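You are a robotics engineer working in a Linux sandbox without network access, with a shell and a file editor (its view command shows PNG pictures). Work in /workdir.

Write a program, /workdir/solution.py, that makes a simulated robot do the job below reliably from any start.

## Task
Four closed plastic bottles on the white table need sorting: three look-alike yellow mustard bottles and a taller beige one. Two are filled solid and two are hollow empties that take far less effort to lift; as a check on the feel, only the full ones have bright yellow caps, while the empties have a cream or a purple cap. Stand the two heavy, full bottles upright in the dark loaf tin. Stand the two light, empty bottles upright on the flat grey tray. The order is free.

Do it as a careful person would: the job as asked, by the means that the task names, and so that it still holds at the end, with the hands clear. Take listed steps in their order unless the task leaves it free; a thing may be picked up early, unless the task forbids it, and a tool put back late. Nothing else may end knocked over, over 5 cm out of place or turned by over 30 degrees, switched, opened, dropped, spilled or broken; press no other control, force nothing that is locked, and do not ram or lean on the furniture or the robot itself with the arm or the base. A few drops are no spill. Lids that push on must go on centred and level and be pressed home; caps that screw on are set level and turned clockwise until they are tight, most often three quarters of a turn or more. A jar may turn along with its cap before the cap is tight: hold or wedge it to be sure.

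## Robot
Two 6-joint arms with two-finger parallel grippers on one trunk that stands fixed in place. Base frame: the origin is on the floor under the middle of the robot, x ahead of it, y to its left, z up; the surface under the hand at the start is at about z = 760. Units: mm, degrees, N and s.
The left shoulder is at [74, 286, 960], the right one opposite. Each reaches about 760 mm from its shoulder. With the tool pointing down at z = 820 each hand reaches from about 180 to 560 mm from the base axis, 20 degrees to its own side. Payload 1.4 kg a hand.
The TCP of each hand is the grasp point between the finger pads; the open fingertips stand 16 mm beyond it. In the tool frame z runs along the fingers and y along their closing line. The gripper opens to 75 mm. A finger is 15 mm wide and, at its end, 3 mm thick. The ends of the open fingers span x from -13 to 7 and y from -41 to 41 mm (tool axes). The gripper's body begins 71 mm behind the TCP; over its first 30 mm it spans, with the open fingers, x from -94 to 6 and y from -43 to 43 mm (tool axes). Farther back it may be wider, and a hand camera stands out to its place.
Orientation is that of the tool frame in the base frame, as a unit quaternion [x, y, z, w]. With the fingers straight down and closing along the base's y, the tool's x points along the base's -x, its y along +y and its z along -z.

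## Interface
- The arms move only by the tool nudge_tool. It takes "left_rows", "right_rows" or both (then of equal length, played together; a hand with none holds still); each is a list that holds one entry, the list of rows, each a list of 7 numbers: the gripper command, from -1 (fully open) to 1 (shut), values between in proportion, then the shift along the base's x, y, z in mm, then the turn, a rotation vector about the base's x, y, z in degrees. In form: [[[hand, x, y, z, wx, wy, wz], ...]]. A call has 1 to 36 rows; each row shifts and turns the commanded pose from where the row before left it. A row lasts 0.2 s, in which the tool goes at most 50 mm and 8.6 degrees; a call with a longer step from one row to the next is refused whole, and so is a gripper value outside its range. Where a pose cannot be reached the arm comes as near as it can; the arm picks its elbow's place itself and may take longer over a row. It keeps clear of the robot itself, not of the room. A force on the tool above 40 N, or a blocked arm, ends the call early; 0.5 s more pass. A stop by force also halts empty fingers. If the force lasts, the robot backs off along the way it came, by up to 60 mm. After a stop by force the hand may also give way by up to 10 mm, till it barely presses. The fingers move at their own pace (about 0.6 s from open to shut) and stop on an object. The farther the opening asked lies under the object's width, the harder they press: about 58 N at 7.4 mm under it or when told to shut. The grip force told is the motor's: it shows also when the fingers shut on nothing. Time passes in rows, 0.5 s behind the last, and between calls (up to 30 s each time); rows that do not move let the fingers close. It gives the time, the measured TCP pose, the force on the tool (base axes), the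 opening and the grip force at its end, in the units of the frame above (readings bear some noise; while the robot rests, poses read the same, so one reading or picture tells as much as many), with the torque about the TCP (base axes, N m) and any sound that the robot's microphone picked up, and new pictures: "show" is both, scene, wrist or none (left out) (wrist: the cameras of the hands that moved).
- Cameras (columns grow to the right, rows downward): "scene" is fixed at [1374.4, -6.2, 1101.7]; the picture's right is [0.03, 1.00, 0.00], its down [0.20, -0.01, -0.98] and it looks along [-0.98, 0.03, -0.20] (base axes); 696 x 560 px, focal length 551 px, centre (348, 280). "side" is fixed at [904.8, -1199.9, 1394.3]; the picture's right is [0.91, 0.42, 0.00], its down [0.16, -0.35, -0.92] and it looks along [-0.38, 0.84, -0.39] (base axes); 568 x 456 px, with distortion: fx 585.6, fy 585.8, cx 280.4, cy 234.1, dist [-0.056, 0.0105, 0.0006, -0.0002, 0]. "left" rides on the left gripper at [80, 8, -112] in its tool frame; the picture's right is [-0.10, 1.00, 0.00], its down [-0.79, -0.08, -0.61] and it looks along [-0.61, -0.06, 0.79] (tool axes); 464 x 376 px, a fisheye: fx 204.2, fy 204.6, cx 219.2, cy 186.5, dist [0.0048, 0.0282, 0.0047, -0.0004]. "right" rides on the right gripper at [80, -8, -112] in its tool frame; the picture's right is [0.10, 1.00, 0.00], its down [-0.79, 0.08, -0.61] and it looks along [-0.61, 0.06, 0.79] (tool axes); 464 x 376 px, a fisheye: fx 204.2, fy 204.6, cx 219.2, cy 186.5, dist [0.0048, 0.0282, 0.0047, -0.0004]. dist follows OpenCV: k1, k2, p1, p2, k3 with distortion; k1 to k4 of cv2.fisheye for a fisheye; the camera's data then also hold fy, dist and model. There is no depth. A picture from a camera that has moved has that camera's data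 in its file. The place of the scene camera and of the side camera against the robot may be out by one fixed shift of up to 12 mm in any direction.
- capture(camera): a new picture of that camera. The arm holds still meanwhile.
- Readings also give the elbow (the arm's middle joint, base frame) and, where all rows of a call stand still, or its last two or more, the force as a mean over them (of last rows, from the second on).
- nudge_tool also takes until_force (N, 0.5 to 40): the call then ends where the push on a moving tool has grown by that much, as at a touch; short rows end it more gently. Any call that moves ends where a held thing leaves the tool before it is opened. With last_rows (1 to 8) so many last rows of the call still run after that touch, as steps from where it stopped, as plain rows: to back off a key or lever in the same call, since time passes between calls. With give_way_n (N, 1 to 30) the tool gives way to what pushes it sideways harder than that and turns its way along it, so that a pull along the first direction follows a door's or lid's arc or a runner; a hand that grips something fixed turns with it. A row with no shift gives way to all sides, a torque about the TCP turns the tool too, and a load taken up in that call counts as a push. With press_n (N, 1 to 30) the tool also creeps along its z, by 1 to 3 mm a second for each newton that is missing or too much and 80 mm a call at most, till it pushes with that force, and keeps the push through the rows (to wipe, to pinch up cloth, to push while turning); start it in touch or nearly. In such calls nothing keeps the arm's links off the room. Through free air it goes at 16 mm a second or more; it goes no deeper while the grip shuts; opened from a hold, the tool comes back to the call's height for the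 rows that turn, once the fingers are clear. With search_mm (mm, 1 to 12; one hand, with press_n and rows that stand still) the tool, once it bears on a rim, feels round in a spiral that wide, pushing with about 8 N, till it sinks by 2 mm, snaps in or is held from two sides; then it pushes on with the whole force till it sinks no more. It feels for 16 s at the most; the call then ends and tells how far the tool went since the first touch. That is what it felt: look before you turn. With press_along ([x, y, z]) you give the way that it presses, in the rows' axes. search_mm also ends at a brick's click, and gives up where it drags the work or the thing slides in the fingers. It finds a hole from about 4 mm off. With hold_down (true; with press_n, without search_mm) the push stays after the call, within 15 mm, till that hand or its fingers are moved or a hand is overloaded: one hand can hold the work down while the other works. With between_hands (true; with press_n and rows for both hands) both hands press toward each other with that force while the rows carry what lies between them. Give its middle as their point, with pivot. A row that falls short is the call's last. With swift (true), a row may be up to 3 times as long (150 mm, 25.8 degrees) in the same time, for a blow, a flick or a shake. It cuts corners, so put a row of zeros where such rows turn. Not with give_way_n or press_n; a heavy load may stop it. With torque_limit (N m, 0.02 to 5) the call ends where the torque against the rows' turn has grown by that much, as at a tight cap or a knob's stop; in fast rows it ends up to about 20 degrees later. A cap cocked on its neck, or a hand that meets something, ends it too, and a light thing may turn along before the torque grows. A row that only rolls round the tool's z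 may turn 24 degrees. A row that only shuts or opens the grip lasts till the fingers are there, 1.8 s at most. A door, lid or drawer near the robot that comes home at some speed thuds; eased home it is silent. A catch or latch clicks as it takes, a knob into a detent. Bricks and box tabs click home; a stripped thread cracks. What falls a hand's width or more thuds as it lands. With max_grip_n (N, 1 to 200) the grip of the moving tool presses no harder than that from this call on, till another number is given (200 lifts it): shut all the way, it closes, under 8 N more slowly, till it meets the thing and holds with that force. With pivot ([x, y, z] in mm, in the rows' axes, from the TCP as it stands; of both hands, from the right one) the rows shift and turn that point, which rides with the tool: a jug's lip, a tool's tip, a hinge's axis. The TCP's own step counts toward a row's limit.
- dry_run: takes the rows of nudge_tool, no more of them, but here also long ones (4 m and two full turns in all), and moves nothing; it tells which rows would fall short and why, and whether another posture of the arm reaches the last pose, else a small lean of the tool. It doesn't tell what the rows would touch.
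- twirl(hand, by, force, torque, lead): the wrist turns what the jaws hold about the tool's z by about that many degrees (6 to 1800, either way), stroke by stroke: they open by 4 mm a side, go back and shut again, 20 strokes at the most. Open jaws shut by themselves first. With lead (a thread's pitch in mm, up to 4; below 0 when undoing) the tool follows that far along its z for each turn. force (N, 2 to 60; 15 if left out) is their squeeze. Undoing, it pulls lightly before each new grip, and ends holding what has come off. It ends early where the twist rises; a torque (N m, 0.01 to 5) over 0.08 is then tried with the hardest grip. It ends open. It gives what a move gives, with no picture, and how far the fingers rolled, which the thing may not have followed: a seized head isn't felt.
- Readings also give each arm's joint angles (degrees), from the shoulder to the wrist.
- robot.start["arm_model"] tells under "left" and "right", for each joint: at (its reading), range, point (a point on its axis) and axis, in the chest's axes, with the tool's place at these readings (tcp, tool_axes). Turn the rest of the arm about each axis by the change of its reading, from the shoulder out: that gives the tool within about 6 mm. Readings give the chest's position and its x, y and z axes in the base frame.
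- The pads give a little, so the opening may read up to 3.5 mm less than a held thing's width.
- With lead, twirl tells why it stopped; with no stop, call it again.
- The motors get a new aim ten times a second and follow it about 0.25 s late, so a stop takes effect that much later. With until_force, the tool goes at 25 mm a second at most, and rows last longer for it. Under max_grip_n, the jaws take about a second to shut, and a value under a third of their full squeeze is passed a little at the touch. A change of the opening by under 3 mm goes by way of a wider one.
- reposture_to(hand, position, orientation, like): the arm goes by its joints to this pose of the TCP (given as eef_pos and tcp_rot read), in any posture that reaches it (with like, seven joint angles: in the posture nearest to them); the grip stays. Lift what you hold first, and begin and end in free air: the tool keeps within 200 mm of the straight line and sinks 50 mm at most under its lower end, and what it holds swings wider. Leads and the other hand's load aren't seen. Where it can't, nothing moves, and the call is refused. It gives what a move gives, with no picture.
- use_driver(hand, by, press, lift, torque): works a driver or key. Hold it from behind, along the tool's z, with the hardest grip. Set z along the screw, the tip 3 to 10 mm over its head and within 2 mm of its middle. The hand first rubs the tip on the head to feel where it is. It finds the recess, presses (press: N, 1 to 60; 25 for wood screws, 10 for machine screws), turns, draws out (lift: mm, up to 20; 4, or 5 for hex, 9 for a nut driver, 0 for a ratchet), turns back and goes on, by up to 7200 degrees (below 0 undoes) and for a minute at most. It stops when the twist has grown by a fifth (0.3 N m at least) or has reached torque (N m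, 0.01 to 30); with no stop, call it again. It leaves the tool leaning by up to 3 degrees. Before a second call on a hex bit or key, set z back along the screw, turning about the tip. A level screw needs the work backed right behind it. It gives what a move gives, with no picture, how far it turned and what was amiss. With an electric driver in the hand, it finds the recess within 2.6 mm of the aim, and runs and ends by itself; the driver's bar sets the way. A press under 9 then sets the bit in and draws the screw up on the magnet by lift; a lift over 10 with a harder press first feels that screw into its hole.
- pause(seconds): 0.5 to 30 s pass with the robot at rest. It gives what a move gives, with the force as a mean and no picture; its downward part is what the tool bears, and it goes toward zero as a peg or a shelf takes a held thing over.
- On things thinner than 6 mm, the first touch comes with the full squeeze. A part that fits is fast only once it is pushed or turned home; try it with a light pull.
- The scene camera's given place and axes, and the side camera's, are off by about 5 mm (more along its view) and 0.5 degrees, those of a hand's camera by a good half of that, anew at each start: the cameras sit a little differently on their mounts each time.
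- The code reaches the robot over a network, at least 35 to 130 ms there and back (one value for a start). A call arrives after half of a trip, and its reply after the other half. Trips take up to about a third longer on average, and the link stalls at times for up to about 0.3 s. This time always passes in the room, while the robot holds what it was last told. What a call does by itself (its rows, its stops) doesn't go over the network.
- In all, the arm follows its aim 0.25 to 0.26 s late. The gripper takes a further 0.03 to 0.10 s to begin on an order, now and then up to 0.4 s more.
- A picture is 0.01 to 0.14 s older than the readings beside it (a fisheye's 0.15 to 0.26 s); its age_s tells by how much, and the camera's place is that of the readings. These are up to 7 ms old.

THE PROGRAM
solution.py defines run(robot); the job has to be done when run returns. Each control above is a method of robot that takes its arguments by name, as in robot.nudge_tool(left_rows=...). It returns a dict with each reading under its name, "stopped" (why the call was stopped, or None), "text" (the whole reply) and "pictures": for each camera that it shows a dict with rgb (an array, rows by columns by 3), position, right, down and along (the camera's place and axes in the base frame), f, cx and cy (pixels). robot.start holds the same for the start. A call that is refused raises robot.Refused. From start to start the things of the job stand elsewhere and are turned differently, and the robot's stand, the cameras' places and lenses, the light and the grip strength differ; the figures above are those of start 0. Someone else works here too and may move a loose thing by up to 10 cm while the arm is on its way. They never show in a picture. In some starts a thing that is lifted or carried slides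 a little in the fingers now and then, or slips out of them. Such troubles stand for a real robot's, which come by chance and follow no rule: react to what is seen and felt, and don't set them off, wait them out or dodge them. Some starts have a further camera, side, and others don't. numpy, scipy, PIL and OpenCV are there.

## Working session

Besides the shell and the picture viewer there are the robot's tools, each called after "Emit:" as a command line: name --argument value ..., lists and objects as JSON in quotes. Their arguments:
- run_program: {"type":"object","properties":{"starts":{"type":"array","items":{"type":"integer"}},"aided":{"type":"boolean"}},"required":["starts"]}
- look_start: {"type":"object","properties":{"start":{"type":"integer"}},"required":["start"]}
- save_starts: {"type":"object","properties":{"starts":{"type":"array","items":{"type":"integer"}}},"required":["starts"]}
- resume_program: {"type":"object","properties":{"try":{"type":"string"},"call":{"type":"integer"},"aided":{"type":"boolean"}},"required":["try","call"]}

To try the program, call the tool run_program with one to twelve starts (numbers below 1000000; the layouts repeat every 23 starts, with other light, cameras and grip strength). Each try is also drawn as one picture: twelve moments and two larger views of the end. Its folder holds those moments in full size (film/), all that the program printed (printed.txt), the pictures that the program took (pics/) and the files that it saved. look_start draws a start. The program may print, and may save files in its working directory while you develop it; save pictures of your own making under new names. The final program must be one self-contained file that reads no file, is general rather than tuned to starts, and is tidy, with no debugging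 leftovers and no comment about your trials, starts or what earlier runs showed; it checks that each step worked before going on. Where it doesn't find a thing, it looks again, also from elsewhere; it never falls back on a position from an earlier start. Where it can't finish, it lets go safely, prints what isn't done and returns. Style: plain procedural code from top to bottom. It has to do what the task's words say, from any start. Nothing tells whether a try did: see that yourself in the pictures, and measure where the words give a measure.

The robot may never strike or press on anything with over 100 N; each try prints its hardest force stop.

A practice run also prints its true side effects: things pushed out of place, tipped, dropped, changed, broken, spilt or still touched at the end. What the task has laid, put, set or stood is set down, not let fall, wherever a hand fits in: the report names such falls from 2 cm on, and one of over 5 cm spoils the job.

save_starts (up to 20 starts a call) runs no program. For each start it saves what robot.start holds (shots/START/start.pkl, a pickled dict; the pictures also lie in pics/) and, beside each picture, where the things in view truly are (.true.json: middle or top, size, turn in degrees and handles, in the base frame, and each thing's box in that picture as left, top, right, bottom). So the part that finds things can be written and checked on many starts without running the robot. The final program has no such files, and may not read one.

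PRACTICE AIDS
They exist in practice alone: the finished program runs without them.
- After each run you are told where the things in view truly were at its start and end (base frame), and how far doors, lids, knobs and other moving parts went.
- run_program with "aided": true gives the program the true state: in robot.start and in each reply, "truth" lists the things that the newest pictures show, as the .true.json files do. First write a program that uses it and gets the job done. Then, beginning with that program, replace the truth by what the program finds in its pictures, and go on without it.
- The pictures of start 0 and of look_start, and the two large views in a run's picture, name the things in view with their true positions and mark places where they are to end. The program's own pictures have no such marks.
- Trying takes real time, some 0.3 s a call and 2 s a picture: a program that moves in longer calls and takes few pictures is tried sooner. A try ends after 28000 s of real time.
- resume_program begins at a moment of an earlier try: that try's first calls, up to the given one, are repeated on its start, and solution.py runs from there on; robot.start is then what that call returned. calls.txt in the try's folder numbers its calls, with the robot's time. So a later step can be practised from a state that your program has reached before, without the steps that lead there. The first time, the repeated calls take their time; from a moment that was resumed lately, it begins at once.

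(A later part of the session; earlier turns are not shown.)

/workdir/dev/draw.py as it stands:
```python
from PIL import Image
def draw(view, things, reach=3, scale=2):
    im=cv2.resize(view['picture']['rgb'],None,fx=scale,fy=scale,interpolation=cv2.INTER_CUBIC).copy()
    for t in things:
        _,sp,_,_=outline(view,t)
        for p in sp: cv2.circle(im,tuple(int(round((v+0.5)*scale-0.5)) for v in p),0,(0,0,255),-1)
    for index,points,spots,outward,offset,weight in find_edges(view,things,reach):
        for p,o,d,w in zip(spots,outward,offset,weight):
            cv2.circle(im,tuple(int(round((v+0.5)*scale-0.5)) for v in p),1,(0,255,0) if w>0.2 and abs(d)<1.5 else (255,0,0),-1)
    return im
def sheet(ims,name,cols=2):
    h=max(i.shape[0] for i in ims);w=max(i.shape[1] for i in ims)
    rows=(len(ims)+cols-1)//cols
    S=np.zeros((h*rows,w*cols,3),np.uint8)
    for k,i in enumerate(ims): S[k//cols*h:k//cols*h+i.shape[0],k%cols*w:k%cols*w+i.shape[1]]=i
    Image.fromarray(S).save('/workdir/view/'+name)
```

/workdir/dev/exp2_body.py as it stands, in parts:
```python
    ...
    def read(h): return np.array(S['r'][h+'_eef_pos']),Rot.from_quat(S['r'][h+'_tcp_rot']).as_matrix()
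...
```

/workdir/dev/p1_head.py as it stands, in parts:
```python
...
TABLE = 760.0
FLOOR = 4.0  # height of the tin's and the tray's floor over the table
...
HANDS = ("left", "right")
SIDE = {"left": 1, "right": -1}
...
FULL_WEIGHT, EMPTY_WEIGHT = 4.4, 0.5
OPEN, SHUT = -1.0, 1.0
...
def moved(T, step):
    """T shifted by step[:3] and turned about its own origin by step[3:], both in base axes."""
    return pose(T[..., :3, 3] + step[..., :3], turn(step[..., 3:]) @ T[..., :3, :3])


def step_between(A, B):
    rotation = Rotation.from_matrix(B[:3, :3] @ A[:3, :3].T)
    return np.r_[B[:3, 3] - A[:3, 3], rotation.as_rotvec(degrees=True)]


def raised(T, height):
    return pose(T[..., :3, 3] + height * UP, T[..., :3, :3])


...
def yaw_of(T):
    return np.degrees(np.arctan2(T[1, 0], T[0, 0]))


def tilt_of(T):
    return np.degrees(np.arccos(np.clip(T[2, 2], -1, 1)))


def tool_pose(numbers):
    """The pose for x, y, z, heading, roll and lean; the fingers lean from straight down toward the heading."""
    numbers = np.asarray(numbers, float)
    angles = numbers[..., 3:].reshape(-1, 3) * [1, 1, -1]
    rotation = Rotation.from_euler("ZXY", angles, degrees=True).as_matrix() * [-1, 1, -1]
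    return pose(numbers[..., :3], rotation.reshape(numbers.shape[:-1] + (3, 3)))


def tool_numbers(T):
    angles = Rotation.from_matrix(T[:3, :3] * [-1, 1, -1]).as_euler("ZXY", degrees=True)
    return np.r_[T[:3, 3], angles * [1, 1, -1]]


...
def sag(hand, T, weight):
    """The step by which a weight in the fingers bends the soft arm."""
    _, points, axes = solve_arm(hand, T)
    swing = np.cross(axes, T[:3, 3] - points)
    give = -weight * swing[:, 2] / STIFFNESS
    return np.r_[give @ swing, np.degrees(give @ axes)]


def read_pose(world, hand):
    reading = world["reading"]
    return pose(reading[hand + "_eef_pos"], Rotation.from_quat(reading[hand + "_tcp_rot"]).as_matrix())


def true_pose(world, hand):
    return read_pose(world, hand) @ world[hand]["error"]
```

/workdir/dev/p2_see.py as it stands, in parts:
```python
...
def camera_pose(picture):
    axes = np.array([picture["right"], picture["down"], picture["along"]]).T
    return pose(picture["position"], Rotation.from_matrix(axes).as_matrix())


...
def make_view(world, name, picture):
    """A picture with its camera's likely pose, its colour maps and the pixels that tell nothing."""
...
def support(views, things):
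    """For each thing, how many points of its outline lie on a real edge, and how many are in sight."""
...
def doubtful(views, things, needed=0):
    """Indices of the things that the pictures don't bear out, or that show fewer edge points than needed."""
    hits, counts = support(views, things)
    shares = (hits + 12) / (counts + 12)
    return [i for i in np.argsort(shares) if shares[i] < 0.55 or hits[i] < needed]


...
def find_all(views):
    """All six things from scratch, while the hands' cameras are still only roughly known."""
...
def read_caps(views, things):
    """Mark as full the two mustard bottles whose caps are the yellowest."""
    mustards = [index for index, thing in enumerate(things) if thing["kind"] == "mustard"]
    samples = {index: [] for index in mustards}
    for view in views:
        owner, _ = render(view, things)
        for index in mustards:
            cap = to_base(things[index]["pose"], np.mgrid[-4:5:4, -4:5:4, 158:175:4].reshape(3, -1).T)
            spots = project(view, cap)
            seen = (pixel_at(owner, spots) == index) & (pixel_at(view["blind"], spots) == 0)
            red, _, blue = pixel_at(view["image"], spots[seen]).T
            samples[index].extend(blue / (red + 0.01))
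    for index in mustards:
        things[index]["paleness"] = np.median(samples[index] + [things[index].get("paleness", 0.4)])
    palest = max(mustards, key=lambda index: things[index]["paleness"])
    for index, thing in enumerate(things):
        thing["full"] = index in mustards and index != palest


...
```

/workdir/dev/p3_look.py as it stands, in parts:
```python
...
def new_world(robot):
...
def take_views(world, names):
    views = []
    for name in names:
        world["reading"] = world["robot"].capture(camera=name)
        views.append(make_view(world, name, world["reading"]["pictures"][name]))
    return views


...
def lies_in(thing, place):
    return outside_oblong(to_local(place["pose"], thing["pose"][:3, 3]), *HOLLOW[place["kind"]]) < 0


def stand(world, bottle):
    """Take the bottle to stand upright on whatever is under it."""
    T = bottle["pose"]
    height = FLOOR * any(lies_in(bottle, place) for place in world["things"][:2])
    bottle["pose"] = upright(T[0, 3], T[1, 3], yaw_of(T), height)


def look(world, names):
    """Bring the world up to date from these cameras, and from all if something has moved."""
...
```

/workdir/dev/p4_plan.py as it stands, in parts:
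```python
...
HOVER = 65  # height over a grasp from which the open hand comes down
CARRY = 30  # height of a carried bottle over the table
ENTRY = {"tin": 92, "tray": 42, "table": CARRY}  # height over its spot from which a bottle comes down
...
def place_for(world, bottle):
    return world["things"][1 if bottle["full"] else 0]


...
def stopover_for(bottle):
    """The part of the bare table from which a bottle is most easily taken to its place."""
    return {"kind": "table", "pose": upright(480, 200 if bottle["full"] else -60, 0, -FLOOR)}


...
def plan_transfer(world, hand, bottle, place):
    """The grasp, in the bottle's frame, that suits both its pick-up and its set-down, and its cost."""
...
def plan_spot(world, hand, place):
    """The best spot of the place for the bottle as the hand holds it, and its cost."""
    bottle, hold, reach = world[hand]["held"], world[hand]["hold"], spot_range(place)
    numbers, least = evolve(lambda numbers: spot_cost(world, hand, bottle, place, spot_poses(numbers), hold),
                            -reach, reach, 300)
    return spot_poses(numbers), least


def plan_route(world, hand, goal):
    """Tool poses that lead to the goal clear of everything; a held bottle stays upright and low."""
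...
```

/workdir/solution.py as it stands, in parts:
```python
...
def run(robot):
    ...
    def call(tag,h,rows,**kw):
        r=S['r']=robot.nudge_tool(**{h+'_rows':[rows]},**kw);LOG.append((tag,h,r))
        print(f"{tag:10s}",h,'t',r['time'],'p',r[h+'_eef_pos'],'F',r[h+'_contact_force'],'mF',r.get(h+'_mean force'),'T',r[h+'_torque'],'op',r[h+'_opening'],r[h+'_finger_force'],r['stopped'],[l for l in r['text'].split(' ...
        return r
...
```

```bash
cd /workdir/dev; cat > p5_job.py <<'EOF'
# ---------------------------------------------------------------- moving

PARK = {hand: tool_pose([330, 380 * SIDE[hand], 1130, -15 * SIDE[hand], 0, 30]) for hand in HANDS}
AWKWARD = 2.5  # a plan that costs more is not carried out


def send(world, hand, steps, still=2):
    """Play the steps and then hold still; tell whether nothing stopped the hand."""
    rows = [[world[hand]["grip"]] + [float(value) for value in step] for step in list(steps) + [[0] * 6] * still]
    for first in range(0, len(rows), 36):
        world["reading"] = world["robot"].nudge_tool(**{hand + "_rows": [rows[first:first + 36]]}, show="none")
        if world["reading"]["stopped"]:
            return False
    return True


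def move(world, hand, waypoints, pace=None):
    """Go through true tool poses at this pace (mm a row), aiming off by what the load bends the arm."""
    arm = world[hand]
    pace = pace or (16 if arm["held"] else 30)
    path = [read_pose(world, hand)]
    for waypoint in waypoints:
        start, goal = path[-1], waypoint @ inv(arm["error"])
        gap = step_between(start, goal)
        count = int(max(norm(gap[:3]), 5 * norm(gap[3:])) / pace) + 1
        path += list(tool_pose(np.linspace(tool_numbers(start), tool_numbers(goal), count + 1)[1:]))
    aims = [moved(T, -sag(hand, T, arm["load"])) for T in path]
    return send(world, hand, map(step_between, aims, aims[1:]))


def bear(world, hand, load):
    """Take up or give up a load without moving the hand."""
    change = sag(hand, read_pose(world, hand), world[hand]["load"] - load)
    world[hand]["load"] = load
    return send(world, hand, [change / 4] * 4)


def reach(world, hand, goal, pace=None):
    """Move to a true tool pose, and make up for what friction leaves undone."""
    for _ in range(4):
        if not move(world, hand, [goal], pace):
            return False
        miss = step_between(true_pose(world, hand), goal)
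        if norm(miss[:3]) < 2 and norm(miss[3:]) < 1.2:
            break
    return True


def travel(world, hand, goal):
    return move(world, hand, plan_route(world, hand, goal)) and reach(world, hand, goal)


def grip(world, hand, command):
    world[hand]["grip"] = command
    return send(world, hand, [], still=5)


def upward_force(world, hand):
    reading = world["reading"]
    return reading.get(hand + "_mean force", reading[hand + "_contact_force"])[2]


def heft(world, hand):
    """The downward pull on the hand; friction cancels between a move up and a move down."""
    forces = []
    for rise in (6, -6):
        send(world, hand, [[0, 0, rise, 0, 0, 0]] * 3, still=4)
        forces.append(upward_force(world, hand))
    return -np.mean(forces)


def has_moved(thing, before):
    step = step_between(before, thing["pose"])
    return norm(step[:3]) > 12 or norm(step[3:]) > 10


def holds(world, hand):
    return 28 < world["reading"][hand + "_opening"] < 42


def home_in(world, hand, anchor, relative, heights):
    """Bring the tool, or what it holds, down by these heights to a pose on the anchor, looking at each."""
    before = anchor["pose"]
    for height in heights + heights[-1:] * 3:
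        if not reach(world, hand, raised(anchor["pose"] @ relative, height) @ inv(world[hand]["hold"]), 10):
            return False
        look(world, [hand])
        if has_moved(anchor, before):
            return False
        miss = step_between(true_pose(world, hand) @ world[hand]["hold"],
                            raised(anchor["pose"] @ relative, heights[-1]))
        if norm(miss[:3]) < 2.8 and norm(miss[3:]) < 2:
            return True
    return norm(miss[:3]) < 5


def let_go(world, hand):
    """Open the fingers and rise clear."""
    bottle = world[hand]["held"]
    world[hand].update(held=None, hold=np.eye(4))
    grip(world, hand, OPEN)
    if world[hand]["load"]:
        bear(world, hand, 0.0)
    move(world, hand, [raised(true_pose(world, hand), HOVER + 5)], 12)
    if bottle:
        stand(world, bottle)


# ---------------------------------------------------------------- the job

def survey(world):
    """Look at the table from several places till all six things are found."""
    for hand in HANDS:
        x, y, z, heading, _, _ = tool_numbers(read_pose(world, hand))
        move(world, hand, [tool_pose([x, y, max(z, 1015), heading, 0, 3]), tool_pose([x, y, 1055, heading, 0, 14])])
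    for x, y, z, heading, lean in ((350, 190, 1130, -10, 28), (430, 150, 1150, 10, 42), (300, 260, 1170, -30, 35)):
        views = []
        for hand in HANDS:
            for goal in (tool_pose([x, y * SIDE[hand], z, heading * SIDE[hand], 0, lean]), PARK[hand]):
                move(world, hand, [goal])
                views += take_views(world, [hand])
            calibrate_mount(world[hand], views[-2:])
            for view in views[-2:]:
                view["pose"] = view["guess"] = view["read"] @ world[hand]["mount"]
        views += take_views(world, [name for name in world["cameras"] if name not in HANDS])
        world["things"] = find_all(views)
        if not doubtful(views, world["things"], 60):
            break
    read_caps(views, world["things"])
    keep_cameras(world, views)


def choose_transfer(world):
    """The easiest next move of a bottle, by way of the table if need be: hand, bottle, grasp, place."""
    for destination in (lambda bottle: place_for(world, bottle), stopover_for):
        options = [(*plan_transfer(world, hand, bottle, destination(bottle)), hand, bottle)
                   for bottle in waiting(world) for hand in HANDS]
        grasp, cost, hand, bottle = min(options, key=lambda option: option[1])
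        if cost < AWKWARD:
            return hand, bottle, grasp
    return None


def pick_up(world, hand, bottle, grasp):
    """Take the bottle by its cap, lift it and weigh it; tell whether it hangs in the hand."""
    before = bottle["pose"]
    if not travel(world, hand, raised(before @ grasp, HOVER)):
        return False
    unladen = heft(world, hand)
    look(world, world["cameras"])
    if has_moved(bottle, before):
        return False
    if home_in(world, hand, bottle, grasp, [30, 0]):
        grip(world, hand, SHUT)
    if not holds(world, hand):
        let_go(world, hand)
        return False
    world[hand].update(held=bottle, hold=inv(true_pose(world, hand)) @ bottle["pose"])
    lifted = raised(true_pose(world, hand), CARRY - 5)
    bear(world, hand, FULL_WEIGHT if bottle["full"] else EMPTY_WEIGHT) and reach(world, hand, lifted, 8)
    bottle["weight"] = heft(world, hand) - unladen
    return True


def set_down(world, hand):
    """Lower the held bottle from just over its spot till it stands, and take its weight off the arm."""
    bottle = world[hand]["held"]
    floor = TABLE + FLOOR * any(lies_in(bottle, place) for place in world["things"][:2])
    height = (true_pose(world, hand) @ world[hand]["hold"])[2, 3] - floor
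    move(world, hand, [raised(true_pose(world, hand), -height)], 4)
    bear(world, hand, 0.0)
    for _ in range(5):
        before = read_pose(world, hand)[2, 3]
        send(world, hand, [[0, 0, -3, 0, 0, 0]])
        if before - read_pose(world, hand)[2, 3] < 1:
            break
    look(world, [hand])
    return abs(bottle["pose"][2, 3] - floor) < 4 and tilt_of(bottle["pose"]) < 6


def deliver(world, hand):
    """Carry the held bottle to its place, or else to a stopover, and stand it there."""
    bottle, weight = world[hand]["held"], world[hand]["load"]
    for _ in range(5):
        look(world, world["cameras"])
        for place in (place_for(world, bottle), stopover_for(bottle)):
            spot, cost = plan_spot(world, hand, place)
            if cost < AWKWARD:
                break
        before, entry = place["pose"], ENTRY[place["kind"]]
        travel(world, hand, raised(before @ spot, entry) @ inv(world[hand]["hold"]))
        if not holds(world, hand):
            break
        look(world, world["cameras"])
        if has_moved(place, before):
            continue
        if home_in(world, hand, place, spot, [entry - 10, 40, 12] if entry > 60 else [12]) and set_down(world, hand):
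            break
        if not holds(world, hand):
            break
        bear(world, hand, weight)
        lowest = (true_pose(world, hand) @ world[hand]["hold"])[2, 3] - TABLE - FLOOR
        reach(world, hand, raised(true_pose(world, hand), entry - lowest), 10)
    let_go(world, hand)


def run(robot):
    world = new_world(robot)
    survey(world)
    working = None
    for _ in range(12):
        if not waiting(world):
            break
        choice = choose_transfer(world)
        if not choice:
            break
        hand, bottle, grasp = choice
        if working not in (None, hand):
            travel(world, working, PARK[working])
        working = hand
        if pick_up(world, hand, bottle, grasp):
            deliver(world, hand)
        look(world, world["cameras"])
    if working:
        travel(world, working, PARK[working])
    look(world, world["cameras"])
    for bottle in waiting(world):
        print("Not done:", bottle["kind"], bottle["pose"][:2, 3].round())
EOF
cat > p9_debug.py <<'EOF'


# ================= development logging
import pickle, time, traceback, os
np.set_printoptions(precision=1, suppress=True, linewidth=200)
LOG = []
T0 = time.time()
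class Spy:
    def __init__(s, robot):
        s.r = robot; s.start = robot.start; s.Refused = robot.Refused; s.n = 0
    def __getattr__(s, name):
        f = getattr(s.r, name)
        def g(**k):
            r = f(**k); s.n += 1; LOG.append((name, k, r))
            if name == 'nudge_tool':
                for h in HANDS:
                    if h + '_rows' in k:
                        rows = np.array(k[h + '_rows'][0])
                        odd = [l for l in r['text'].split('\n') if 'reach' in l or 'sound' in l]
                        print(f"      #{s.n} t{r['time']:.0f} {h[0]} g{rows[0,0]:.0f} n{len(rows)} d{rows[:,1:].sum(0)} p{r[h+'_eef_pos']} F{r.get(h+'_mean force')} op {r[h+'_opening']}", 'STOP ' + str(r['stopped']) if r['stopped'] else '', odd or '')
            return r
        return g
def brief(t):
    T = t['pose']; return f"{t['kind'][:4]}{'F' if t.get('full') else ''}({T[0,3]:.0f},{T[1,3]:.0f},{T[2,3]-TABLE:.1f};{yaw_of(T):.0f},{tilt_of(T):.1f})"
def short(v):
    if isinstance(v, dict): return brief(v) if 'kind' in v else ''
    if isinstance(v, np.ndarray) and v.shape == (4, 4): return str(tool_numbers(v))
    if isinstance(v, (list, tuple)): return '[' + ' '.join(short(x) for x in v[:8]) + ']'
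    if isinstance(v, float): return f'{v:.2f}'
    return str(v)[:60]
def traced(f):
    def g(*a, **k):
        print(f'> {f.__name__}', *[short(x) for x in a], f'[{time.time()-T0:.0f}s]')
        r = f(*a, **k)
        if r is not None: print(f'< {f.__name__}', short(r))
        return r
    return g
for _n in TRACE if 'TRACE' in globals() else 'survey choose_transfer pick_up deliver set_down let_go home_in travel heft plan_spot'.split():
    if _n in globals(): globals()[_n] = traced(globals()[_n])
_relocate = relocate
def relocate(views, things, index):
    b = brief(things[index]); h, c = support(views, things); _relocate(views, things, index); print('   RELOCATE', b, f'{h[index]:.0f}/{c[index]:.0f}', '->', brief(things[index]))
_keep = keep_cameras
STATES = []
def keep_cameras(world, views):
    _keep(world, views); things = world['things']; h, c = support(views, things); n = world['robot'].n
    print(f'   look #{n}', ','.join(v['name'] for v in views), ' '.join(f'{brief(t)}{a:.0f}/{b:.0f}' for t, a, b in zip(things, h, c)))
    for v in views:
        if v['name'] in HANDS and (world[v['name']]['grip'] > 0 or len(views) == 1 or len(views) > 4): print('        ', v['name'], 'err', step_between(v['read'], v['pose'] @ inv(world[v['name']]['mount'])), 'tool', tool_numbers(v['pose'] @ inv(world[v['name']]['mount'])))
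    tr = {}
    for e in LOG[-len(views):]:
        for t in e[2].get('truth', []):
            if 'cap' not in t['name']: tr[t['name']] = t
    if tr: print('         TRUTH', ' '.join(f"{k[:5]}({t.get('centre', t.get('top'))},{t['yaw']},{t.get('tilt')})".replace('.0', '').replace(' ', '') for k, t in sorted(tr.items())))
    STATES.append((n, [dict(t) for t in things], [{k: v[k] for k in ('name', 'pose', 'guess')} for v in views], {k: dict(world[k]) for k in world['cameras']}))
_cal = calibrate_mount
def calibrate_mount(camera, views):
    b = camera['mount'][:3, 3].copy(); _cal(camera, views); print('   mount', camera['mount'][:3, 3] - b)
_caps = read_caps
def read_caps(views, things):
    _caps(views, things); print('   caps', [round(float(t.get('paleness', 0)), 2) for t in things[3:]])
_run = run
def run(robot):
    try: _run(Spy(robot))
    except Exception: traceback.print_exc(); print(traceback.format_exc())
    print('real time', time.time() - T0)
    pickle.dump((robot.start, LOG, STATES), open('log.pkl', 'wb'))
EOF
cat > mk.sh <<'EOF'
cd /workdir/dev; cat p1_head.py p2_see.py p3_look.py p4_plan.py p5_job.py > core.py
if [ "$1" = final ]; then cp core.py ../solution.py; else cat core.py p9_debug.py > ../solution.py; fi
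python3 -c "import sys;sys.path.insert(0,'..');import solution" && wc -l core.py
EOF
sh mk.sh
```

```text
1042 core.py
```

Emit:
run_program --starts '[2]' --aided true

```text
start 2: the program ran to its end; ended at 5 s after 4 calls; force stops 0; side effects: none; picture: runs/006_start2/film.png
truly, at the start (base frame, mm): cleanser bottle middle [407.0, 2.0, 881.0], turned -109.0 degrees; object tray middle [536.0, -329.0, 771.0], turned 23.0 degrees; mild mustard bottle middle [428.0, 158.0, 840.0], turned -117.0 degrees; mustard bottle middle [633.0, 148.0, 840.0], turned 34.0 degrees; honey mustard bottle middle [608.0, -16.0, 840.0], turned 170.0 degrees; nozzle cap middle [428.0, 158.0, 929.0], turned -117.0 degrees; cleanser cap middle [407.0, 2.0, 995.0], turned -109.0 degrees; nozzle cap middle [633.0, 148.0, 929.0], turned 34.0 degrees; nozzle cap middle [608.0, -16.0, 929.0], turned 170.0 degrees; loaf tin middle [561.0, 367.0, 795.0], turned 38.0 degrees
truly, at the end (base frame, mm): cleanser bottle middle [407.0, 2.0, 881.0], turned -109.0 degrees; object tray middle [536.0, -329.0, 771.0], turned 23.0 degrees; mild mustard bottle middle [428.0, 158.0, 840.0], turned -117.0 degrees; loaf tin top [561.0, 367.0, 764.0], turned 38.0 degrees; mustard bottle middle [633.0, 148.0, 840.0], turned 34.0 degrees; honey mustard bottle middle [608.0, -16.0, 840.0], turned 170.0 degrees; cleanser cap middle [407.0, 2.0, 995.0], turned -109.0 degrees; nozzle cap middle [428.0, 158.0, 929.0], turned -117.0 degrees; nozzle cap middle [633.0, 148.0, 929.0], turned 34.0 degrees; nozzle cap middle [608.0, -16.0, 929.0], turned 170.0 degrees; loaf tin middle [561.0, 367.0, 795.0], turned 38.0 degrees
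> survey  [0s]
      #1 t2 l g-1 n5 d[  0.    0.   40.2   0.1 -14.    0. ] p[296.1, 156.9, 1050.3] F[1.51, 0.57, -1.12] op 75.0  
      #2 t3 r g-1 n5 d[  0.    0.   40.1  -0.4 -14.1  -0. ] p[297.0, -148.9, 1050.8] F[-0.12, -1.12, -2.59] op 74.7  
      #3 t5 l g-1 n6 d[ 53.9  33.2  79.6  -1.5 -14.7  -9.8] p[349.4, 187.9, 1133.4] F[-3.74, 0.71, -4.87] op 75.0  
Traceback (most recent call last):
  File "solution.py", line 1106, in run
    try: _run(Spy(robot))
         ~~~~^^^^^^^^^^^^
  File "solution.py", line 1023, in run
    survey(world)
    ~~~~~~^^^^^^^
  File "solution.py", line 1076, in g
    r = f(*a, **k)
  File "solution.py", line 935, in survey
    views += take_views(world, [hand])
             ~~~~~~~~~~^^^^^^^^^^^^^^^
  File "solution.py", line 608, in take_views
    views.append(make_view(world, name, world["reading"]["pictures"][name]))
                 ~~~~~~~~~^^^^^^^^^^^^^^^^^^^^^^^^^^^^^^^^^^^^^^^^^^^^^^^^^
  File "solution.py", line 292, in make_view
    view["read"] = read_pose(world, name)
                   ~~~~~~~~~^^^^^^^^^^^^^
  File "solution.py", line 230, in read_pose
    return pose(reading[hand + "_eef_pos"], Rotation.from_quat(reading[hand + "_tcp_rot"]).as_matrix())
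                ~~~~~~~^^^^^^^^^^^^^^^^^^^
KeyError: 'left_eef_pos'
Traceback (most recent call last):
  File "solution.py", line 1106, in run
    try: _run(Spy(robot))
         ~~~~^^^^^^^^^^^^
  File "solution.py", line 1023, in run
    survey(world)
    ~~~~~~^^^^^^^
  File "solution.py", line 1076, in g
    r = f(*a, **k)
  File "solution.py", line 935, in survey
    views += take_views(world, [hand])
             ~~~~~~~~~~^^^^^^^^^^^^^^^
  File "solution.py", line 608, in take_views
    views.append(make_view(world, name, world["reading"]["pictures"][name]))
                 ~~~~~~~~~^^^^^^^^^^^^^^^^^^^^^^^^^^^^^^^^^^^^^^^^^^^^^^^^^
  File "solution.py", line 292, in make_view
    view["read"] = read_pose(world, name)
                   ~~~~~~~~~^^^^^^^^^^^^^
  File "solution.py", line 230, in read_pose
    return pose(reading[hand + "_eef_pos"], Rotation.from_quat(reading[hand + "_tcp_rot"]).as_matrix())
                ~~~~~~~^^^^^^^^^^^^^^^^^^^
KeyError: 'left_eef_pos'

real time 3.001690626144409
```

```bash
cd /workdir/dev; python3 - <<'EOF'
s=open('p3_look.py').read()
s=s.replace('''    views = []
    for name in names:
        world["reading"] = world["robot"].capture(camera=name)
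        views.append(make_view(world, name, world["reading"]["pictures"][name]))
    return views
''','''    return [make_view(world, name, world["robot"].capture(camera=name)["pictures"][name]) for name in names]
''')
open('p3_look.py','w').write(s)
s=open('p9_debug.py').read()
s=s.replace('''    tr = {}
''','''    for v in views:
        if v['name'] in HANDS:
            d = step_between(v['read'] @ inv(read_pose({'reading': world['robot'].start}, v['name'])) @ camera_pose(world['robot'].start['pictures'][v['name']]), camera_pose(v['picture']))
            if norm(d) > 0.7: print('         DRIFT', v['name'], d)
    tr = {}
''')
open('p9_debug.py','w').write(s)
EOF
sh mk.sh
```

```text
1038 core.py
```

Emit:
run_program --starts '[2]' --aided true

```text
start 2: the program ran to its end; ended at 108 s after 75 calls; force stops 0; side effects: none; picture: runs/007_start2/film.png
truly, at the start (base frame, mm): cleanser bottle middle [407.0, 2.0, 881.0], turned -109.0 degrees; object tray middle [536.0, -329.0, 771.0], turned 23.0 degrees; mild mustard bottle middle [428.0, 158.0, 840.0], turned -117.0 degrees; mustard bottle middle [633.0, 148.0, 840.0], turned 34.0 degrees; honey mustard bottle middle [608.0, -16.0, 840.0], turned 170.0 degrees; nozzle cap middle [428.0, 158.0, 929.0], turned -117.0 degrees; cleanser cap middle [407.0, 2.0, 995.0], turned -109.0 degrees; nozzle cap middle [633.0, 148.0, 929.0], turned 34.0 degrees; nozzle cap middle [608.0, -16.0, 929.0], turned 170.0 degrees; loaf tin middle [561.0, 367.0, 795.0], turned 38.0 degrees
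truly, at the end (base frame, mm): cleanser bottle middle [617.0, -344.0, 885.0], turned -160.0 degrees; object tray middle [536.0, -329.0, 771.0], turned 23.0 degrees; mild mustard bottle middle [428.0, 158.0, 840.0], turned -117.0 degrees; loaf tin top [561.0, 367.0, 764.0], turned 38.0 degrees; mustard bottle middle [633.0, 148.0, 840.0], turned 34.0 degrees; honey mustard bottle middle [608.0, -16.0, 840.0], turned 170.0 degrees; nozzle cap middle [608.0, -16.0, 929.0], turned 170.0 degrees; nozzle cap middle [633.0, 148.0, 929.0], turned 34.0 degrees; nozzle cap middle [428.0, 158.0, 929.0], turned -117.0 degrees; cleanser cap middle [617.0, -344.0, 999.0], turned -160.0 degrees; loaf tin middle [561.0, 367.0, 795.0], turned 38.0 degrees; dip dish middle [910.0, -230.0, 775.0], turned 0.0 degrees; kitchen scale tare button middle [984.0, 95.0, 779.0], slid to -0.0 (shut 0.0, open 2.0)
truly, parts that move: kitchen scale tare button slides from 0 (shut) to 2 (open) mm: -0 at the start, -0 to -0 on the way, -0 at the end; scale power button slides from 0 (shut) to 2 (open) mm: -0 at the start, -0 to -0 on the way, -0 at the end
n(Spy(robot))
         ~~~~^^^^^^^^^^^^
  File "solution.py", line 1031, in run
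    if pick_up(world, hand, bottle, grasp):
       ~~~~~~~^^^^^^^^^^^^^^^^^^^^^^^^^^^^
  File "solution.py", line 1072, in g
    r = f(*a, **k)
  File "solution.py", line 960, in pick_up
    look(world, world["cameras"])
    ~~~~^^^^^^^^^^^^^^^^^^^^^^^^^
  File "solution.py", line 652, in look
    keep_cameras(world, views)
    ~~~~~~~~~~~~^^^^^^^^^^^^^^
  File "solution.py", line 1096, in keep_cameras
    if tr: print('         TRUTH', ' '.join(f"{k[:5]}({t.get('centre', t.get('top'))},{t['yaw']},{t.get('tilt')})".replace('.0', '').replace(' ', '') for k, t in sorted(tr.items())))
                                   ~~~~~~~~^^^^^^^^^^^^^^^^^^^^^^^^^^^^^^^^^^^^^^^^^^^^^^^^^^^^^^^^^^^^^^^^^^^^^^^^^^^^^^^^^^^^^^^^^^^^^^^^^^^^^^^^^^^^^^^^^^^^^^^^^^^^^^^^^^^^^^^^^^
  File "solution.py", line 1096, in <genexpr>
    if tr: print('         TRUTH', ' '.join(f"{k[:5]}({t.get('centre', t.get('top'))},{t['yaw']},{t.get('tilt')})".replace('.0', '').replace(' ', '') for k, t in sorted(tr.items())))
                                                                                       ~^^^^^^^
KeyError: 'yaw'
Traceback (most recent call last):
  File "solution.py", line 1106, in run
    try: _run(Spy(robot))
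         ~~~~^^^^^^^^^^^^
  File "solution.py", line 1031, in run
    if pick_up(world, hand, bottle, grasp):
       ~~~~~~~^^^^^^^^^^^^^^^^^^^^^^^^^^^^
  File "solution.py", line 1072, in g
    r = f(*a, **k)
  File "solution.py", line 960, in pick_up
    look(world, world["cameras"])
    ~~~~^^^^^^^^^^^^^^^^^^^^^^^^^
  File "solution.py", line 652, in look
    keep_cameras(world, views)
    ~~~~~~~~~~~~^^^^^^^^^^^^^^
  File "solution.py", line 1096, in keep_cameras
    if tr: print('         TRUTH', ' '.join(f"{k[:5]}({t.get('centre', t.get('top'))},{t['yaw']},{t.get('tilt')})".replace('.0', '').replace(' ', '') for k, t in sorted(tr.items())))
                                   ~~~~~~~~^^^^^^^^^^^^^^^^^^^^^^^^^^^^^^^^^^^^^^^^^^^^^^^^^^^^^^^^^^^^^^^^^^^^^^^^^^^^^^^^^^^^^^^^^^^^^^^^^^^^^^^^^^^^^^^^^^^^^^^^^^^^^^^^^^^^^^^^^^
  File "solution.py", line 1096, in <genexpr>
    if tr: print('         TRUTH', ' '.join(f"{k[:5]}({t.get('centre', t.get('top'))},{t['yaw']},{t.get('tilt')})".replace('.0', '').replace(' ', '') for k, t in sorted(tr.items())))
                                                                                       ~^^^^^^^
KeyError: 'yaw'

real time 99.38740801811218
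```

```bash
cd /workdir; cut -c1-260 runs/007_start2/printed.txt | head -130
```

```text
> survey  [0s]
      #1 t2 l g-1 n5 d[  0.    0.   40.2   0.1 -14.    0. ] p[295.1, 158.0, 1050.0] F[0.23, 1.31, -1.88] op 75.0  
      #2 t3 r g-1 n5 d[  0.    0.   40.1  -0.4 -14.1  -0. ] p[296.4, -148.6, 1050.1] F[-0.4, -0.84, -2.44] op 74.7  
      #3 t5 l g-1 n6 d[ 54.8  32.1  80.   -1.5 -14.8  -9.9] p[350.1, 186.7, 1134.7] F[-3.38, 0.63, -4.04] op 75.0  
      #5 t8 l g-1 n9 d[-20.1 193.3  -4.7  -0.   -0.9  -5.1] p[329.6, 378.5, 1129.5] F[-2.68, -1.98, -5.12] op 75.0  
   mount [ 2.5  0.4 -5.6]
      #7 t9 r g-1 n6 d[ 53.5 -41.5  79.6   1.5 -15.2   9.8] p[349.9, -189.3, 1133.6] F[-2.97, -0.84, -4.53] op 74.7  
      #9 t12 r g-1 n9 d[ -19.9 -190.7   -3.6    0.3   -0.9    5.3] p[329.4, -381.0, 1130.8] F[-2.52, 2.16, -5.35] op 74.7  
   mount [-1.9  0.3  2.6]
   caps [0.19, 0.62, 0.17]
   look #12 left,left,right,right,scene,side tray(538,-330,0.0;22,0.0)561/757 tin(565,366,0.0;38,0.0)256/277 tall(409,2,-0.0;69,0.0)435/530 mustF(636,147,-0.0;35,0.0)343/366 must(611,-18,-0.0;169,0.0)284/324 mustF(431,158,-0.0;63,0.0)306/335
         left err [-1.2 -5.3  7.5 -2.2 -1.9  0.6] tool [ 348.9  181.4 1142.2   -9.3   -2.    31.3]
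         left err [ 0.6  3.2 10.2 -1.1 -2.3  0.9] tool [ 330.2  381.7 1139.7  -13.8    0.    32.3]
         right err [-0.2 -3.3 -2.5 -0.1  0.9 -0.9] tool [ 349.7 -192.6 1131.1    8.8   -0.1   28.1]
         right err [-1.6 -0.6  0.4  1.3  1.1 -0.9] tool [ 327.8 -381.6 1131.2   14.1    1.7   29.5]
         DRIFT left [-0.2  0.6 -0.4 -0.1 -0.   0. ]
         TRUTH clean([407,2,881],-109,0) honey([608,-16,840],170,0) loaf([561,367,795],38,0) mild([428,158,840],-117,0) musta([633,148,840],34,0) objec([536,-329,771],23,0)
> choose_transfer  [16s]
< choose_transfer [right tall(409,2,-0.0;69,0.0) [  2.2  -1.2 236.6 -27.8  -0.   56.8]]
> pick_up  right tall(409,2,-0.0;69,0.0) [  2.2  -1.2 236.6 -27.8  -0.   56.8] [23s]
> travel  right [ 410.4    3.7 1061.6   41.7    0.    56.9] [23s]
      #13 t31 r g-1 n19 d[ 82.1 386.  -68.8   7.6 -26.3  27. ] p[413.7, 3.4, 1066.6] F[0.28, 0.15, 2.38] op 74.7  
      #14 t32 r g-1 n3 d[-2.2  1.6 -4.6 -0.6  0.2  0.2] p[411.0, 5.2, 1062.0] F[1.28, 0.45, 2.71] op 74.7  
< travel True
> heft  right [30s]
      #15 t34 r g-1 n7 d[ 0.  0. 18.  0.  0.  0.] p[410.6, 5.1, 1075.4] F[-3.12, -3.1, -3.36] op 74.7  
      #16 t36 r g-1 n7 d[  0.   0. -18.   0.   0.   0.] p[410.8, 6.4, 1063.2] F[0.78, -0.22, 2.15] op 74.7  
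< heft 0.60
   look #20 scene,right,left,side tray(538,-330,0.0;22,0.0)358/409 tin(565,366,0.0;38,0.0)164/176 tall(410,1,-0.0;68,0.0)280/356 mustF(636,147,-0.0;35,0.0)242/252 must(612,-19,-0.0;169,0.0)192/225 mustF(430,158,0.0;63,0.0)238/250
         DRIFT right [ 0.4 -0.3 -0.7 -0.  -0.   0. ]
         TRUTH clean([407,2,881],-109,0) honey([608,-16,840],170,0) loaf([561,367,795],38,0) mild([428,158,840],-117,0) musta([633,148,840],34,0) objec([536,-329,771],23,0)
> home_in  right tall(410,1,0.0;68,0.0) [  2.2  -1.2 236.6 -27.8  -0.   56.8] [30 0] [35s]
      #21 t39 r g-1 n6 d[ -1.5   3.2 -33.    1.9   0.5  -1. ] p[408.6, 9.2, 1030.5] F[0.07, -0.13, 2.11] op 74.7  
   look #22 right tray(538,-330,0.0;22,0.0)0/0 tin(564,365,0.0;38,0.0)31/33 tall(409,0,-0.0;70,0.0)75/125 mustF(636,147,0.0;35,0.0)26/31 must(612,-19,0.0;169,0.0)59/88 mustF(431,159,0.0;63,0.0)84/93
         right err [ 3.2 -6.7 -2.1 -1.2  1.6 -0.7] tool [ 411.8    2.5 1028.4   40.5   -0.3   56.1]
         TRUTH clean([407,2,881],-109,0) honey([608,-16,840],170,0) loaf([561,367,795],38,0) mild([428,158,840],-117,0) musta([633,148,840],34,0) objec([536,-329,771],23,0)
      #23 t41 r g-1 n6 d[ -1.4  -0.7 -31.7   0.7  -0.3   1.7] p[407.0, 9.8, 997.2] F[0.84, 1.14, 2.2] op 74.7  
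      #24 t42 r g-1 n3 d[ 0.2 -1.3  1.6  0.  -0.1  0.2] p[408.7, 8.7, 997.4] F[0.72, 1.66, 0.97] op 74.7  
      #25 t43 r g-1 n3 d[-1.5 -0.2  1.4 -0.2  0.  -0.1] p[408.3, 9.1, 997.4] F[0.66, 1.08, 0.28] op 74.7  
   look #26 right tray(538,-330,0.0;22,0.0)0/0 tin(565,365,0.0;38,0.0)22/24 tall(409,1,0.0;68,0.0)100/152 mustF(636,147,0.0;34,0.0)20/25 must(611,-17,-0.0;169,0.0)66/106 mustF(431,157,-0.0;63,0.0)95/107
         right err [ 3.8 -4.2 -6.5 -1.   1.3 -0.4] tool [412.1   4.9 990.9  42.4   0.2  57.4]
         DRIFT right [-0.1 -0.4 -0.6 -0.1  0.   0. ]
         TRUTH clean([407,2,881],-109,0) honey([608,-16,840],170,0) loaf([561,367,795],38,0) mild([428,158,840],-117,0) musta([633,148,840],34,0) objec([536,-329,771],23,0)
      #27 t45 r g-1 n4 d[-0.6 -2.3  5.7 -0.5  0.3 -2.3] p[406.8, 4.8, 996.0] F[-0.85, -1.93, -2.82] op 74.7  
      #28 t46 r g-1 n3 d[ 0.9  2.   7.1  1.  -0.9 -0.4] p[406.5, 7.4, 1001.2] F[1.52, 0.83, -2.01] op 74.7  
      #29 t47 r g-1 n3 d[ 1.2 -0.6  1.9  0.4 -0.  -0.1] p[407.1, 6.8, 1003.1] F[1.32, 1.53, -1.53] op 74.7  
   look #30 right tray(538,-330,0.0;22,0.0)0/0 tin(565,365,0.0;39,0.0)26/30 tall(410,1,0.0;67,0.0)96/149 mustF(636,147,0.0;35,0.0)15/18 must(611,-17,-0.0;170,0.0)66/102 mustF(431,157,-0.0;62,0.0)98/111
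         right err [ 3.7 -4.4 -7.1 -1.   1.2 -0.3] tool [410.8   2.4 996.   39.8   0.1  57. ]
         DRIFT right [ 0.1 -0.6 -0.4 -0.   0.   0.1]
         TRUTH clean([407,2,881],-109,0) honey([608,-16,840],170,0) loaf([561,367,795],38,0) mild([428,158,840],-117,0) musta([633,148,840],34,0) objec([536,-329,771],23,0)
< home_in True
      #31 t50 r g1 n5 d[0. 0. 0. 0. 0. 0.] p[407.3, 6.6, 1003.2] F[0.34, 0.88, -0.58] op 36.0  
      #32 t51 r g1 n6 d[ 1.4  1.2  3.9  0.5 -0.6 -0. ] p[407.2, 6.9, 1003.6] F[2.33, 2.38, -0.08] op 36.0  
      #33 t53 r g1 n6 d[ 0.  -0.4 24.6  0.1  0.1  0.1] p[407.5, 6.7, 1024.1] F[-0.59, -0.55, -4.39] op 36.0  
      #34 t54 r g1 n3 d[-0.2 -0.1  4.1  0.2 -0.3  0.1] p[407.3, 7.1, 1028.8] F[0.65, 1.01, -2.91] op 36.0  
> heft  right [47s]
      #35 t56 r g1 n7 d[ 0.  0. 18.  0.  0.  0.] p[408.0, 7.6, 1047.2] F[0.08, 0.21, -3.85] op 36.0  
      #36 t58 r g1 n7 d[  0.   0. -18.   0.   0.   0.] p[407.8, 6.8, 1035.2] F[3.05, 3.12, 1.33] op 36.0  
< heft 1.26
< pick_up True
> deliver  right [49s]
   look #40 scene,right,left,side tray(538,-330,0.0;22,0.0)355/408 tin(565,366,0.0;38,0.0)163/175 tall(410,3,31.9;70,0.4)276/345 mustF(636,147,-0.0;34,0.0)209/213 must(611,-19,-0.0;170,0.0)197/240 mustF(431,157,0.0;63,0.0)243/261
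         right err [ 1.7 -5.8 -6.2 -1.1  1.2 -0.3] tool [ 409.5    1.  1029.    40.     0.    57.2]
         TRUTH clean([407,3,913],-109,0) honey([608,-16,840],170,0) loaf([561,367,795],38,0) mild([428,158,840],-117,0) musta([633,148,840],34,0) objec([536,-329,771],23,0)
> plan_spot  right tray(538,-330,0.0;22,0.0) [53s]
< plan_spot [[  67.   -41.1    4.     0.5    0.  -180. ] 0.30]
> travel  right [ 615.  -341.7 1043.1   -7.3   -0.3   56.9] [53s]
      #41 t68 r g1 n29 d[ 210.6 -344.4   14.6   -0.3    0.1  -47.3] p[618.1, -335.0, 1052.0] F[-8.24, 0.97, -4.21] op 36.0  
      #42 t69 r g1 n3 d[ 0.1 -1.5 -2.8  0.1  0.8 -0.6] p[618.1, -336.5, 1051.3] F[-8.2, 0.69, -3.82] op 36.0  
      #43 t70 r g1 n3 d[ 0.1  0.1 -2.1  0.1  0.2 -0. ] p[618.3, -336.8, 1049.9] F[-4.62, 0.34, -1.86] op 36.0  
< travel True
   look #47 scene,right,left,side tray(538,-330,0.0;22,0.0)321/377 tin(565,366,0.0;38,0.0)137/147 tall(619,-335,47.4;24,1.0)325/399 mustF(637,146,-0.0;34,0.0)202/206 must(612,-19,-0.0;170,0.0)141/156 mustF(431,158,-0.0;63,0.0)156/165
         right err [-0.8 -1.9 -2.5  1.7 -0.2 -0.2] tool [ 617.5 -338.7 1047.4   -7.2    1.5   58.6]
         DRIFT right [ 0.3  0.1 -0.7  0.  -0.1  0. ]
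         TRUTH clean([618,-334,930],-156,0) dipd([910,-230,775],0,0) honey([608,-16,840],170,0) loaf([561,367,795],38,0) mild([428,158,840],-117,0) musta([633,148,840],34,0) objec([536,-329,771],23,0) teasp([930,-315,767],10,0)
> home_in  right tray(538,-330,0.0;22,0.0) [  67.   -41.1    4.     0.5    0.  -180. ] [12] [66s]
      #48 t73 r g1 n6 d[ -4.6  -3.8 -31.4  -0.9  -0.3  -1.2] p[614.5, -340.9, 1011.5] F[6.75, -0.47, 1.0] op 36.0  
      #49 t74 r g1 n3 d[-1.   0.3  7.1 -0.5 -1.1  0.1] p[613.1, -341.9, 1013.9] F[7.24, -0.6, 0.12] op 36.0  
      #50 t76 r g1 n3 d[ 0.4  1.3  4.6 -0.1 -0.1  0.4] p[612.3, -340.8, 1013.6] F[-0.91, 0.04, -3.68] op 36.0  
      #51 t77 r g1 n3 d[ 1.2  0.2  4.9 -0.  -0.4  0.3] p[615.2, -341.0, 1020.6] F[-0.71, -0.06, -3.66] op 36.0  
   look #52 right tray(538,-330,0.0;22,0.0)30/30 tin(565,366,0.0;38,0.0)0/0 tall(617,-345,14.8;25,0.8)74/131 mustF(637,146,0.0;34,0.0)0/0 must(612,-19,0.0;170,0.0)0/0 mustF(431,158,0.0;63,0.0)0/0
         right err [-1.5 -0.7 -4.4  1.2  0.8  0.1] tool [ 613.7 -341.7 1016.2   -8.    -0.3   58.4]
         TRUTH clean([615,-342,900],-158,1) dipd([910,-230,775],0,0) honey([608,-16,840],170,0) loaf([561,367,795],38,0) mild([428,158,840],-117,0) musta([633,148,840],34,0) objec([536,-329,771],23,0) teasp([930,-315,767],10,0)
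      #53 t78 r g1 n4 d[-0.9 -1.2  1.2  0.8  0.  -2.5] p[614.3, -342.4, 1023.7] F[-2.3, -0.54, -3.68] op 36.0  
   look #54 right tray(538,-330,0.0;22,0.0)18/18 tin(565,366,0.0;38,0.0)0/0 tall(615,-344,16.9;23,0.3)84/133 mustF(637,146,0.0;34,0.0)0/0 must(612,-19,0.0;170,0.0)0/0 mustF(431,158,0.0;63,0.0)0/0
         right err [-1.6 -1.8 -4.5  1.5  0.9 -0.3] tool [ 612.7 -344.2 1019.2  -10.2    0.6   57.9]
         TRUTH clean([614,-344,903],-159,1) dipd([910,-230,775],0,0) honey([608,-16,840],170,0) loaf([561,367,795],38,0) mild([428,158,840],-117,0) musta([633,148,840],34,0) objec([536,-329,771],23,0) teasp([930,-315,767],10,0)
< home_in True
> set_down  right [73s]
      #55 t80 r g1 n6 d[  0.1  -0.  -12.9   0.    0.   -0. ] p[614.0, -342.8, 1016.9] F[5.26, -0.6, 1.16] op 36.0  
      #56 t82 r g1 n6 d[-1.6  0.1 -4.5  0.1  0.8  0. ] p[612.9, -342.6, 1012.9] F[3.76, -0.18, 0.11] op 36.0  
      #57 t83 r g1 n3 d[ 0.  0. -3.  0.  0.  0.] p[612.4, -342.2, 1010.4] F[3.72, -0.64, 1.06] op 36.0  
      #58 t84 r g1 n3 d[ 0.  0. -3.  0.  0.  0.] p[612.1, -342.7, 1008.4] F[3.94, -0.4, 0.82] op 36.0  
      #59 t86 r g1 n3 d[ 0.  0. -3.  0.  0.  0.] p[612.1, -342.1, 1006.7] F[3.18, -0.39, 1.53] op 36.0  
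      #60 t87 r g1 n3 d[ 0.  0. -3.  0.  0.  0.] p[613.5, -342.2, 1006.4] F[3.34, -0.38, 1.59] op 36.0  
   look #61 right tray(538,-330,0.0;22,0.0)31/31 tin(565,366,0.0;38,0.0)0/0 tall(616,-343,0.1;22,0.4)82/130 mustF(637,146,0.0;34,0.0)0/0 must(612,-19,0.0;170,0.0)0/0 mustF(431,158,0.0;63,0.0)0/0
         right err [-1.2 -0.4 -4.4  1.1  0.7  0.2] tool [ 612.3 -342.6 1002.   -10.     0.5   58.7]
         DRIFT right [ 0.2  0.3 -0.7 -0.   0.  -0.1]
         TRUTH clean([614,-343,886],-160,1) dipd([910,-230,775],0,0) honey([608,-16,840],170,0) loaf([561,367,795],38,0) mild([428,158,840],-117,0) musta([633,148,840],34,0) objec([536,-329,771],23,0) teasp([930,-315,767],10,0)
< set_down True
> let_go  right [80s]
      #62 t89 r g-1 n5 d[0. 0. 0. 0. 0. 0.] p[614.4, -342.6, 1006.9] F[3.82, -0.4, 1.49] op 75.1  
      #63 t91 r g-1 n8 d[ 0.  0. 70.  0. -0.  0.] p[614.7, -342.0, 1073.9] F[-3.53, -0.38, -3.32] op 75.1  
   look #67 scene,right,left,side tray(538,-330,0.0;22,0.0)321/381 tin(565,366,0.0;38,0.0)137/146 tall(618,-346,4.0;18,0.0)289/382 mustF(637,146,0.0;34,0.0)204/207 must(612,-19,-0.0;169,0.0)140/154 mustF(431,158,-0.0;63,0.0)157/165
         TRUTH clean([617,-344,885],-160,0) dipd([910,-230,775],0,0) honey([608,-16,840],170,0) loaf([561,367,795],38,0) mild([428,158,840],-117,0) musta([633,148,840],34,0) objec([536,-329,771],23,0)
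> choose_transfer  [85s]
< choose_transfer [right must(612,-19,0.0;169,0.0) [   1.6    1.4  166.  -140.2    0.    57.6]]
> pick_up  right must(612,-19,0.0;169,0.0) [   1.6    1.4  166.  -140.2    0.    57.6] [90s]
> travel  right [609.7 -19.8 991.   29.3   0.   57.6] [90s]
      #68 t102 r g-1 n15 d[ -6.  325.  -78.8  -7.7   0.1  37.5] p[608.1, -19.3, 1005.0] F[-7.15, -4.04, -2.6] op 75.1  
      #69 t104 r g-1 n3 d[ 0.6  2.3 -9.9 -0.3  0.7  0.8] p[607.9, -16.7, 995.0] F[-6.19, -2.88, -1.59] op 75.1  
< travel True
> heft  right [95s]
      #70 t106 r g-1 n7 d[ 0.  0. 18.  0.  0.  0.] p[609.1, -16.4, 1014.4] F[-7.56, -3.7, -2.58] op 75.1  
      #71 t108 r g-1 n7 d[  0.   0. -18.   0.   0.   0.] p[608.9, -16.0, 998.8] F[2.56, 1.34, 2.35] op 75.1  
< heft 0.11
   look #75 scene,right,left,side tray(538,-330,0.0;22,0.1)336/381 tin(565,366,0.0;38,0.0)163/180 tall(619,-346,4.0;19,0.0)240/295 mustF(637,146,-0.0;34,0.0)287/318 must(611,-19,-0.0;170,0.0)215/245 mustF(431,158,-0.0;63,0.0)125/130
         DRIFT right [-0.  -0.2 -0.7 -0.   0.  -0. ]
Traceback (most recent call last):
  File "solution.py", line 1106, in run
    try: _run(Spy(robot))
         ~~~~^^^^^^^^^^^^
  File "solution.py", line 1031, in run
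    if pick_up(world, hand, bottle, grasp):
       ~~~~~~~^^^^^^^^^^^^^^^^^^^^^^^^^^^^
  File "solution.py", line 1072, in g
    r = f(*a, **k)
  File "solution.py", line 960, in pick_up
    look(world, world["cameras"])
    ~~~~^^^^^^^^^^^^^^^^^^^^^^^^^
```

```bash
cd /workdir/dev; sed -i "s/if 'cap' not in t\['name'\]: tr/if t['name'].endswith(('bottle', 'tin', 'tray')): tr/" p9_debug.py; sed -i "s/norm(d) > 0.7/norm(d) > 1.3/" p9_debug.py; sh mk.sh
cat > rep.py <<'EOF'
import os,sys,pickle,glob,time
os.environ['OMP_NUM_THREADS']='1';os.environ['OPENBLAS_NUM_THREADS']='1'
exec(''.join(open('/workdir/dev/'+f).read() for f in ['p1_head.py','p2_see.py','p3_look.py','p4_plan.py','p5_job.py','draw.py']))
np.set_printoptions(precision=1,suppress=True,linewidth=200)
def load(run):
    return pickle.load(open(glob.glob(f'/workdir/runs/{int(run):03d}_*/log.pkl')[0],'rb'))
def state(L,n):
    start,LOG,STATES=L
    n,things,vs,cams=[s for s in STATES if s[0]==n][0]
    idx=[i for i in range(n) if LOG[i][0]=='capture'][-len(vs):]
    views=[];truth={}
    for i,v in zip(idx,vs):
        w={k:dict(c) for k,c in cams.items()}
        w['reading']=([start]+[e[2] for e in LOG[:i] if e[0]!='capture'])[-1]
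        view=make_view(w,v['name'],LOG[i][2]['pictures'][v['name']]);view['pose']=v['pose'];view['guess']=v['guess'];views.append(view)
        for t in LOG[i][2].get('truth',[]): truth[t['name']]=t
    w['things']=[dict(t) for t in things];w['cameras']=list(cams);w['truth']=truth
    return w,views,w['things']
if __name__=='__main__':
    L=load(sys.argv[1]);ims=[]
    for a in sys.argv[2:]:
        n,_,names=a.partition(':')
        w,views,things=state(L,int(n))
        ims+=[draw(v,things,scale=2 if v['name'] in HANDS else 1.35) for v in views if not names or v['name'] in names]
    sheet(ims,'a.png')
EOF
python3 rep.py 7 22 30 54 61
```

```text
1038 core.py
```

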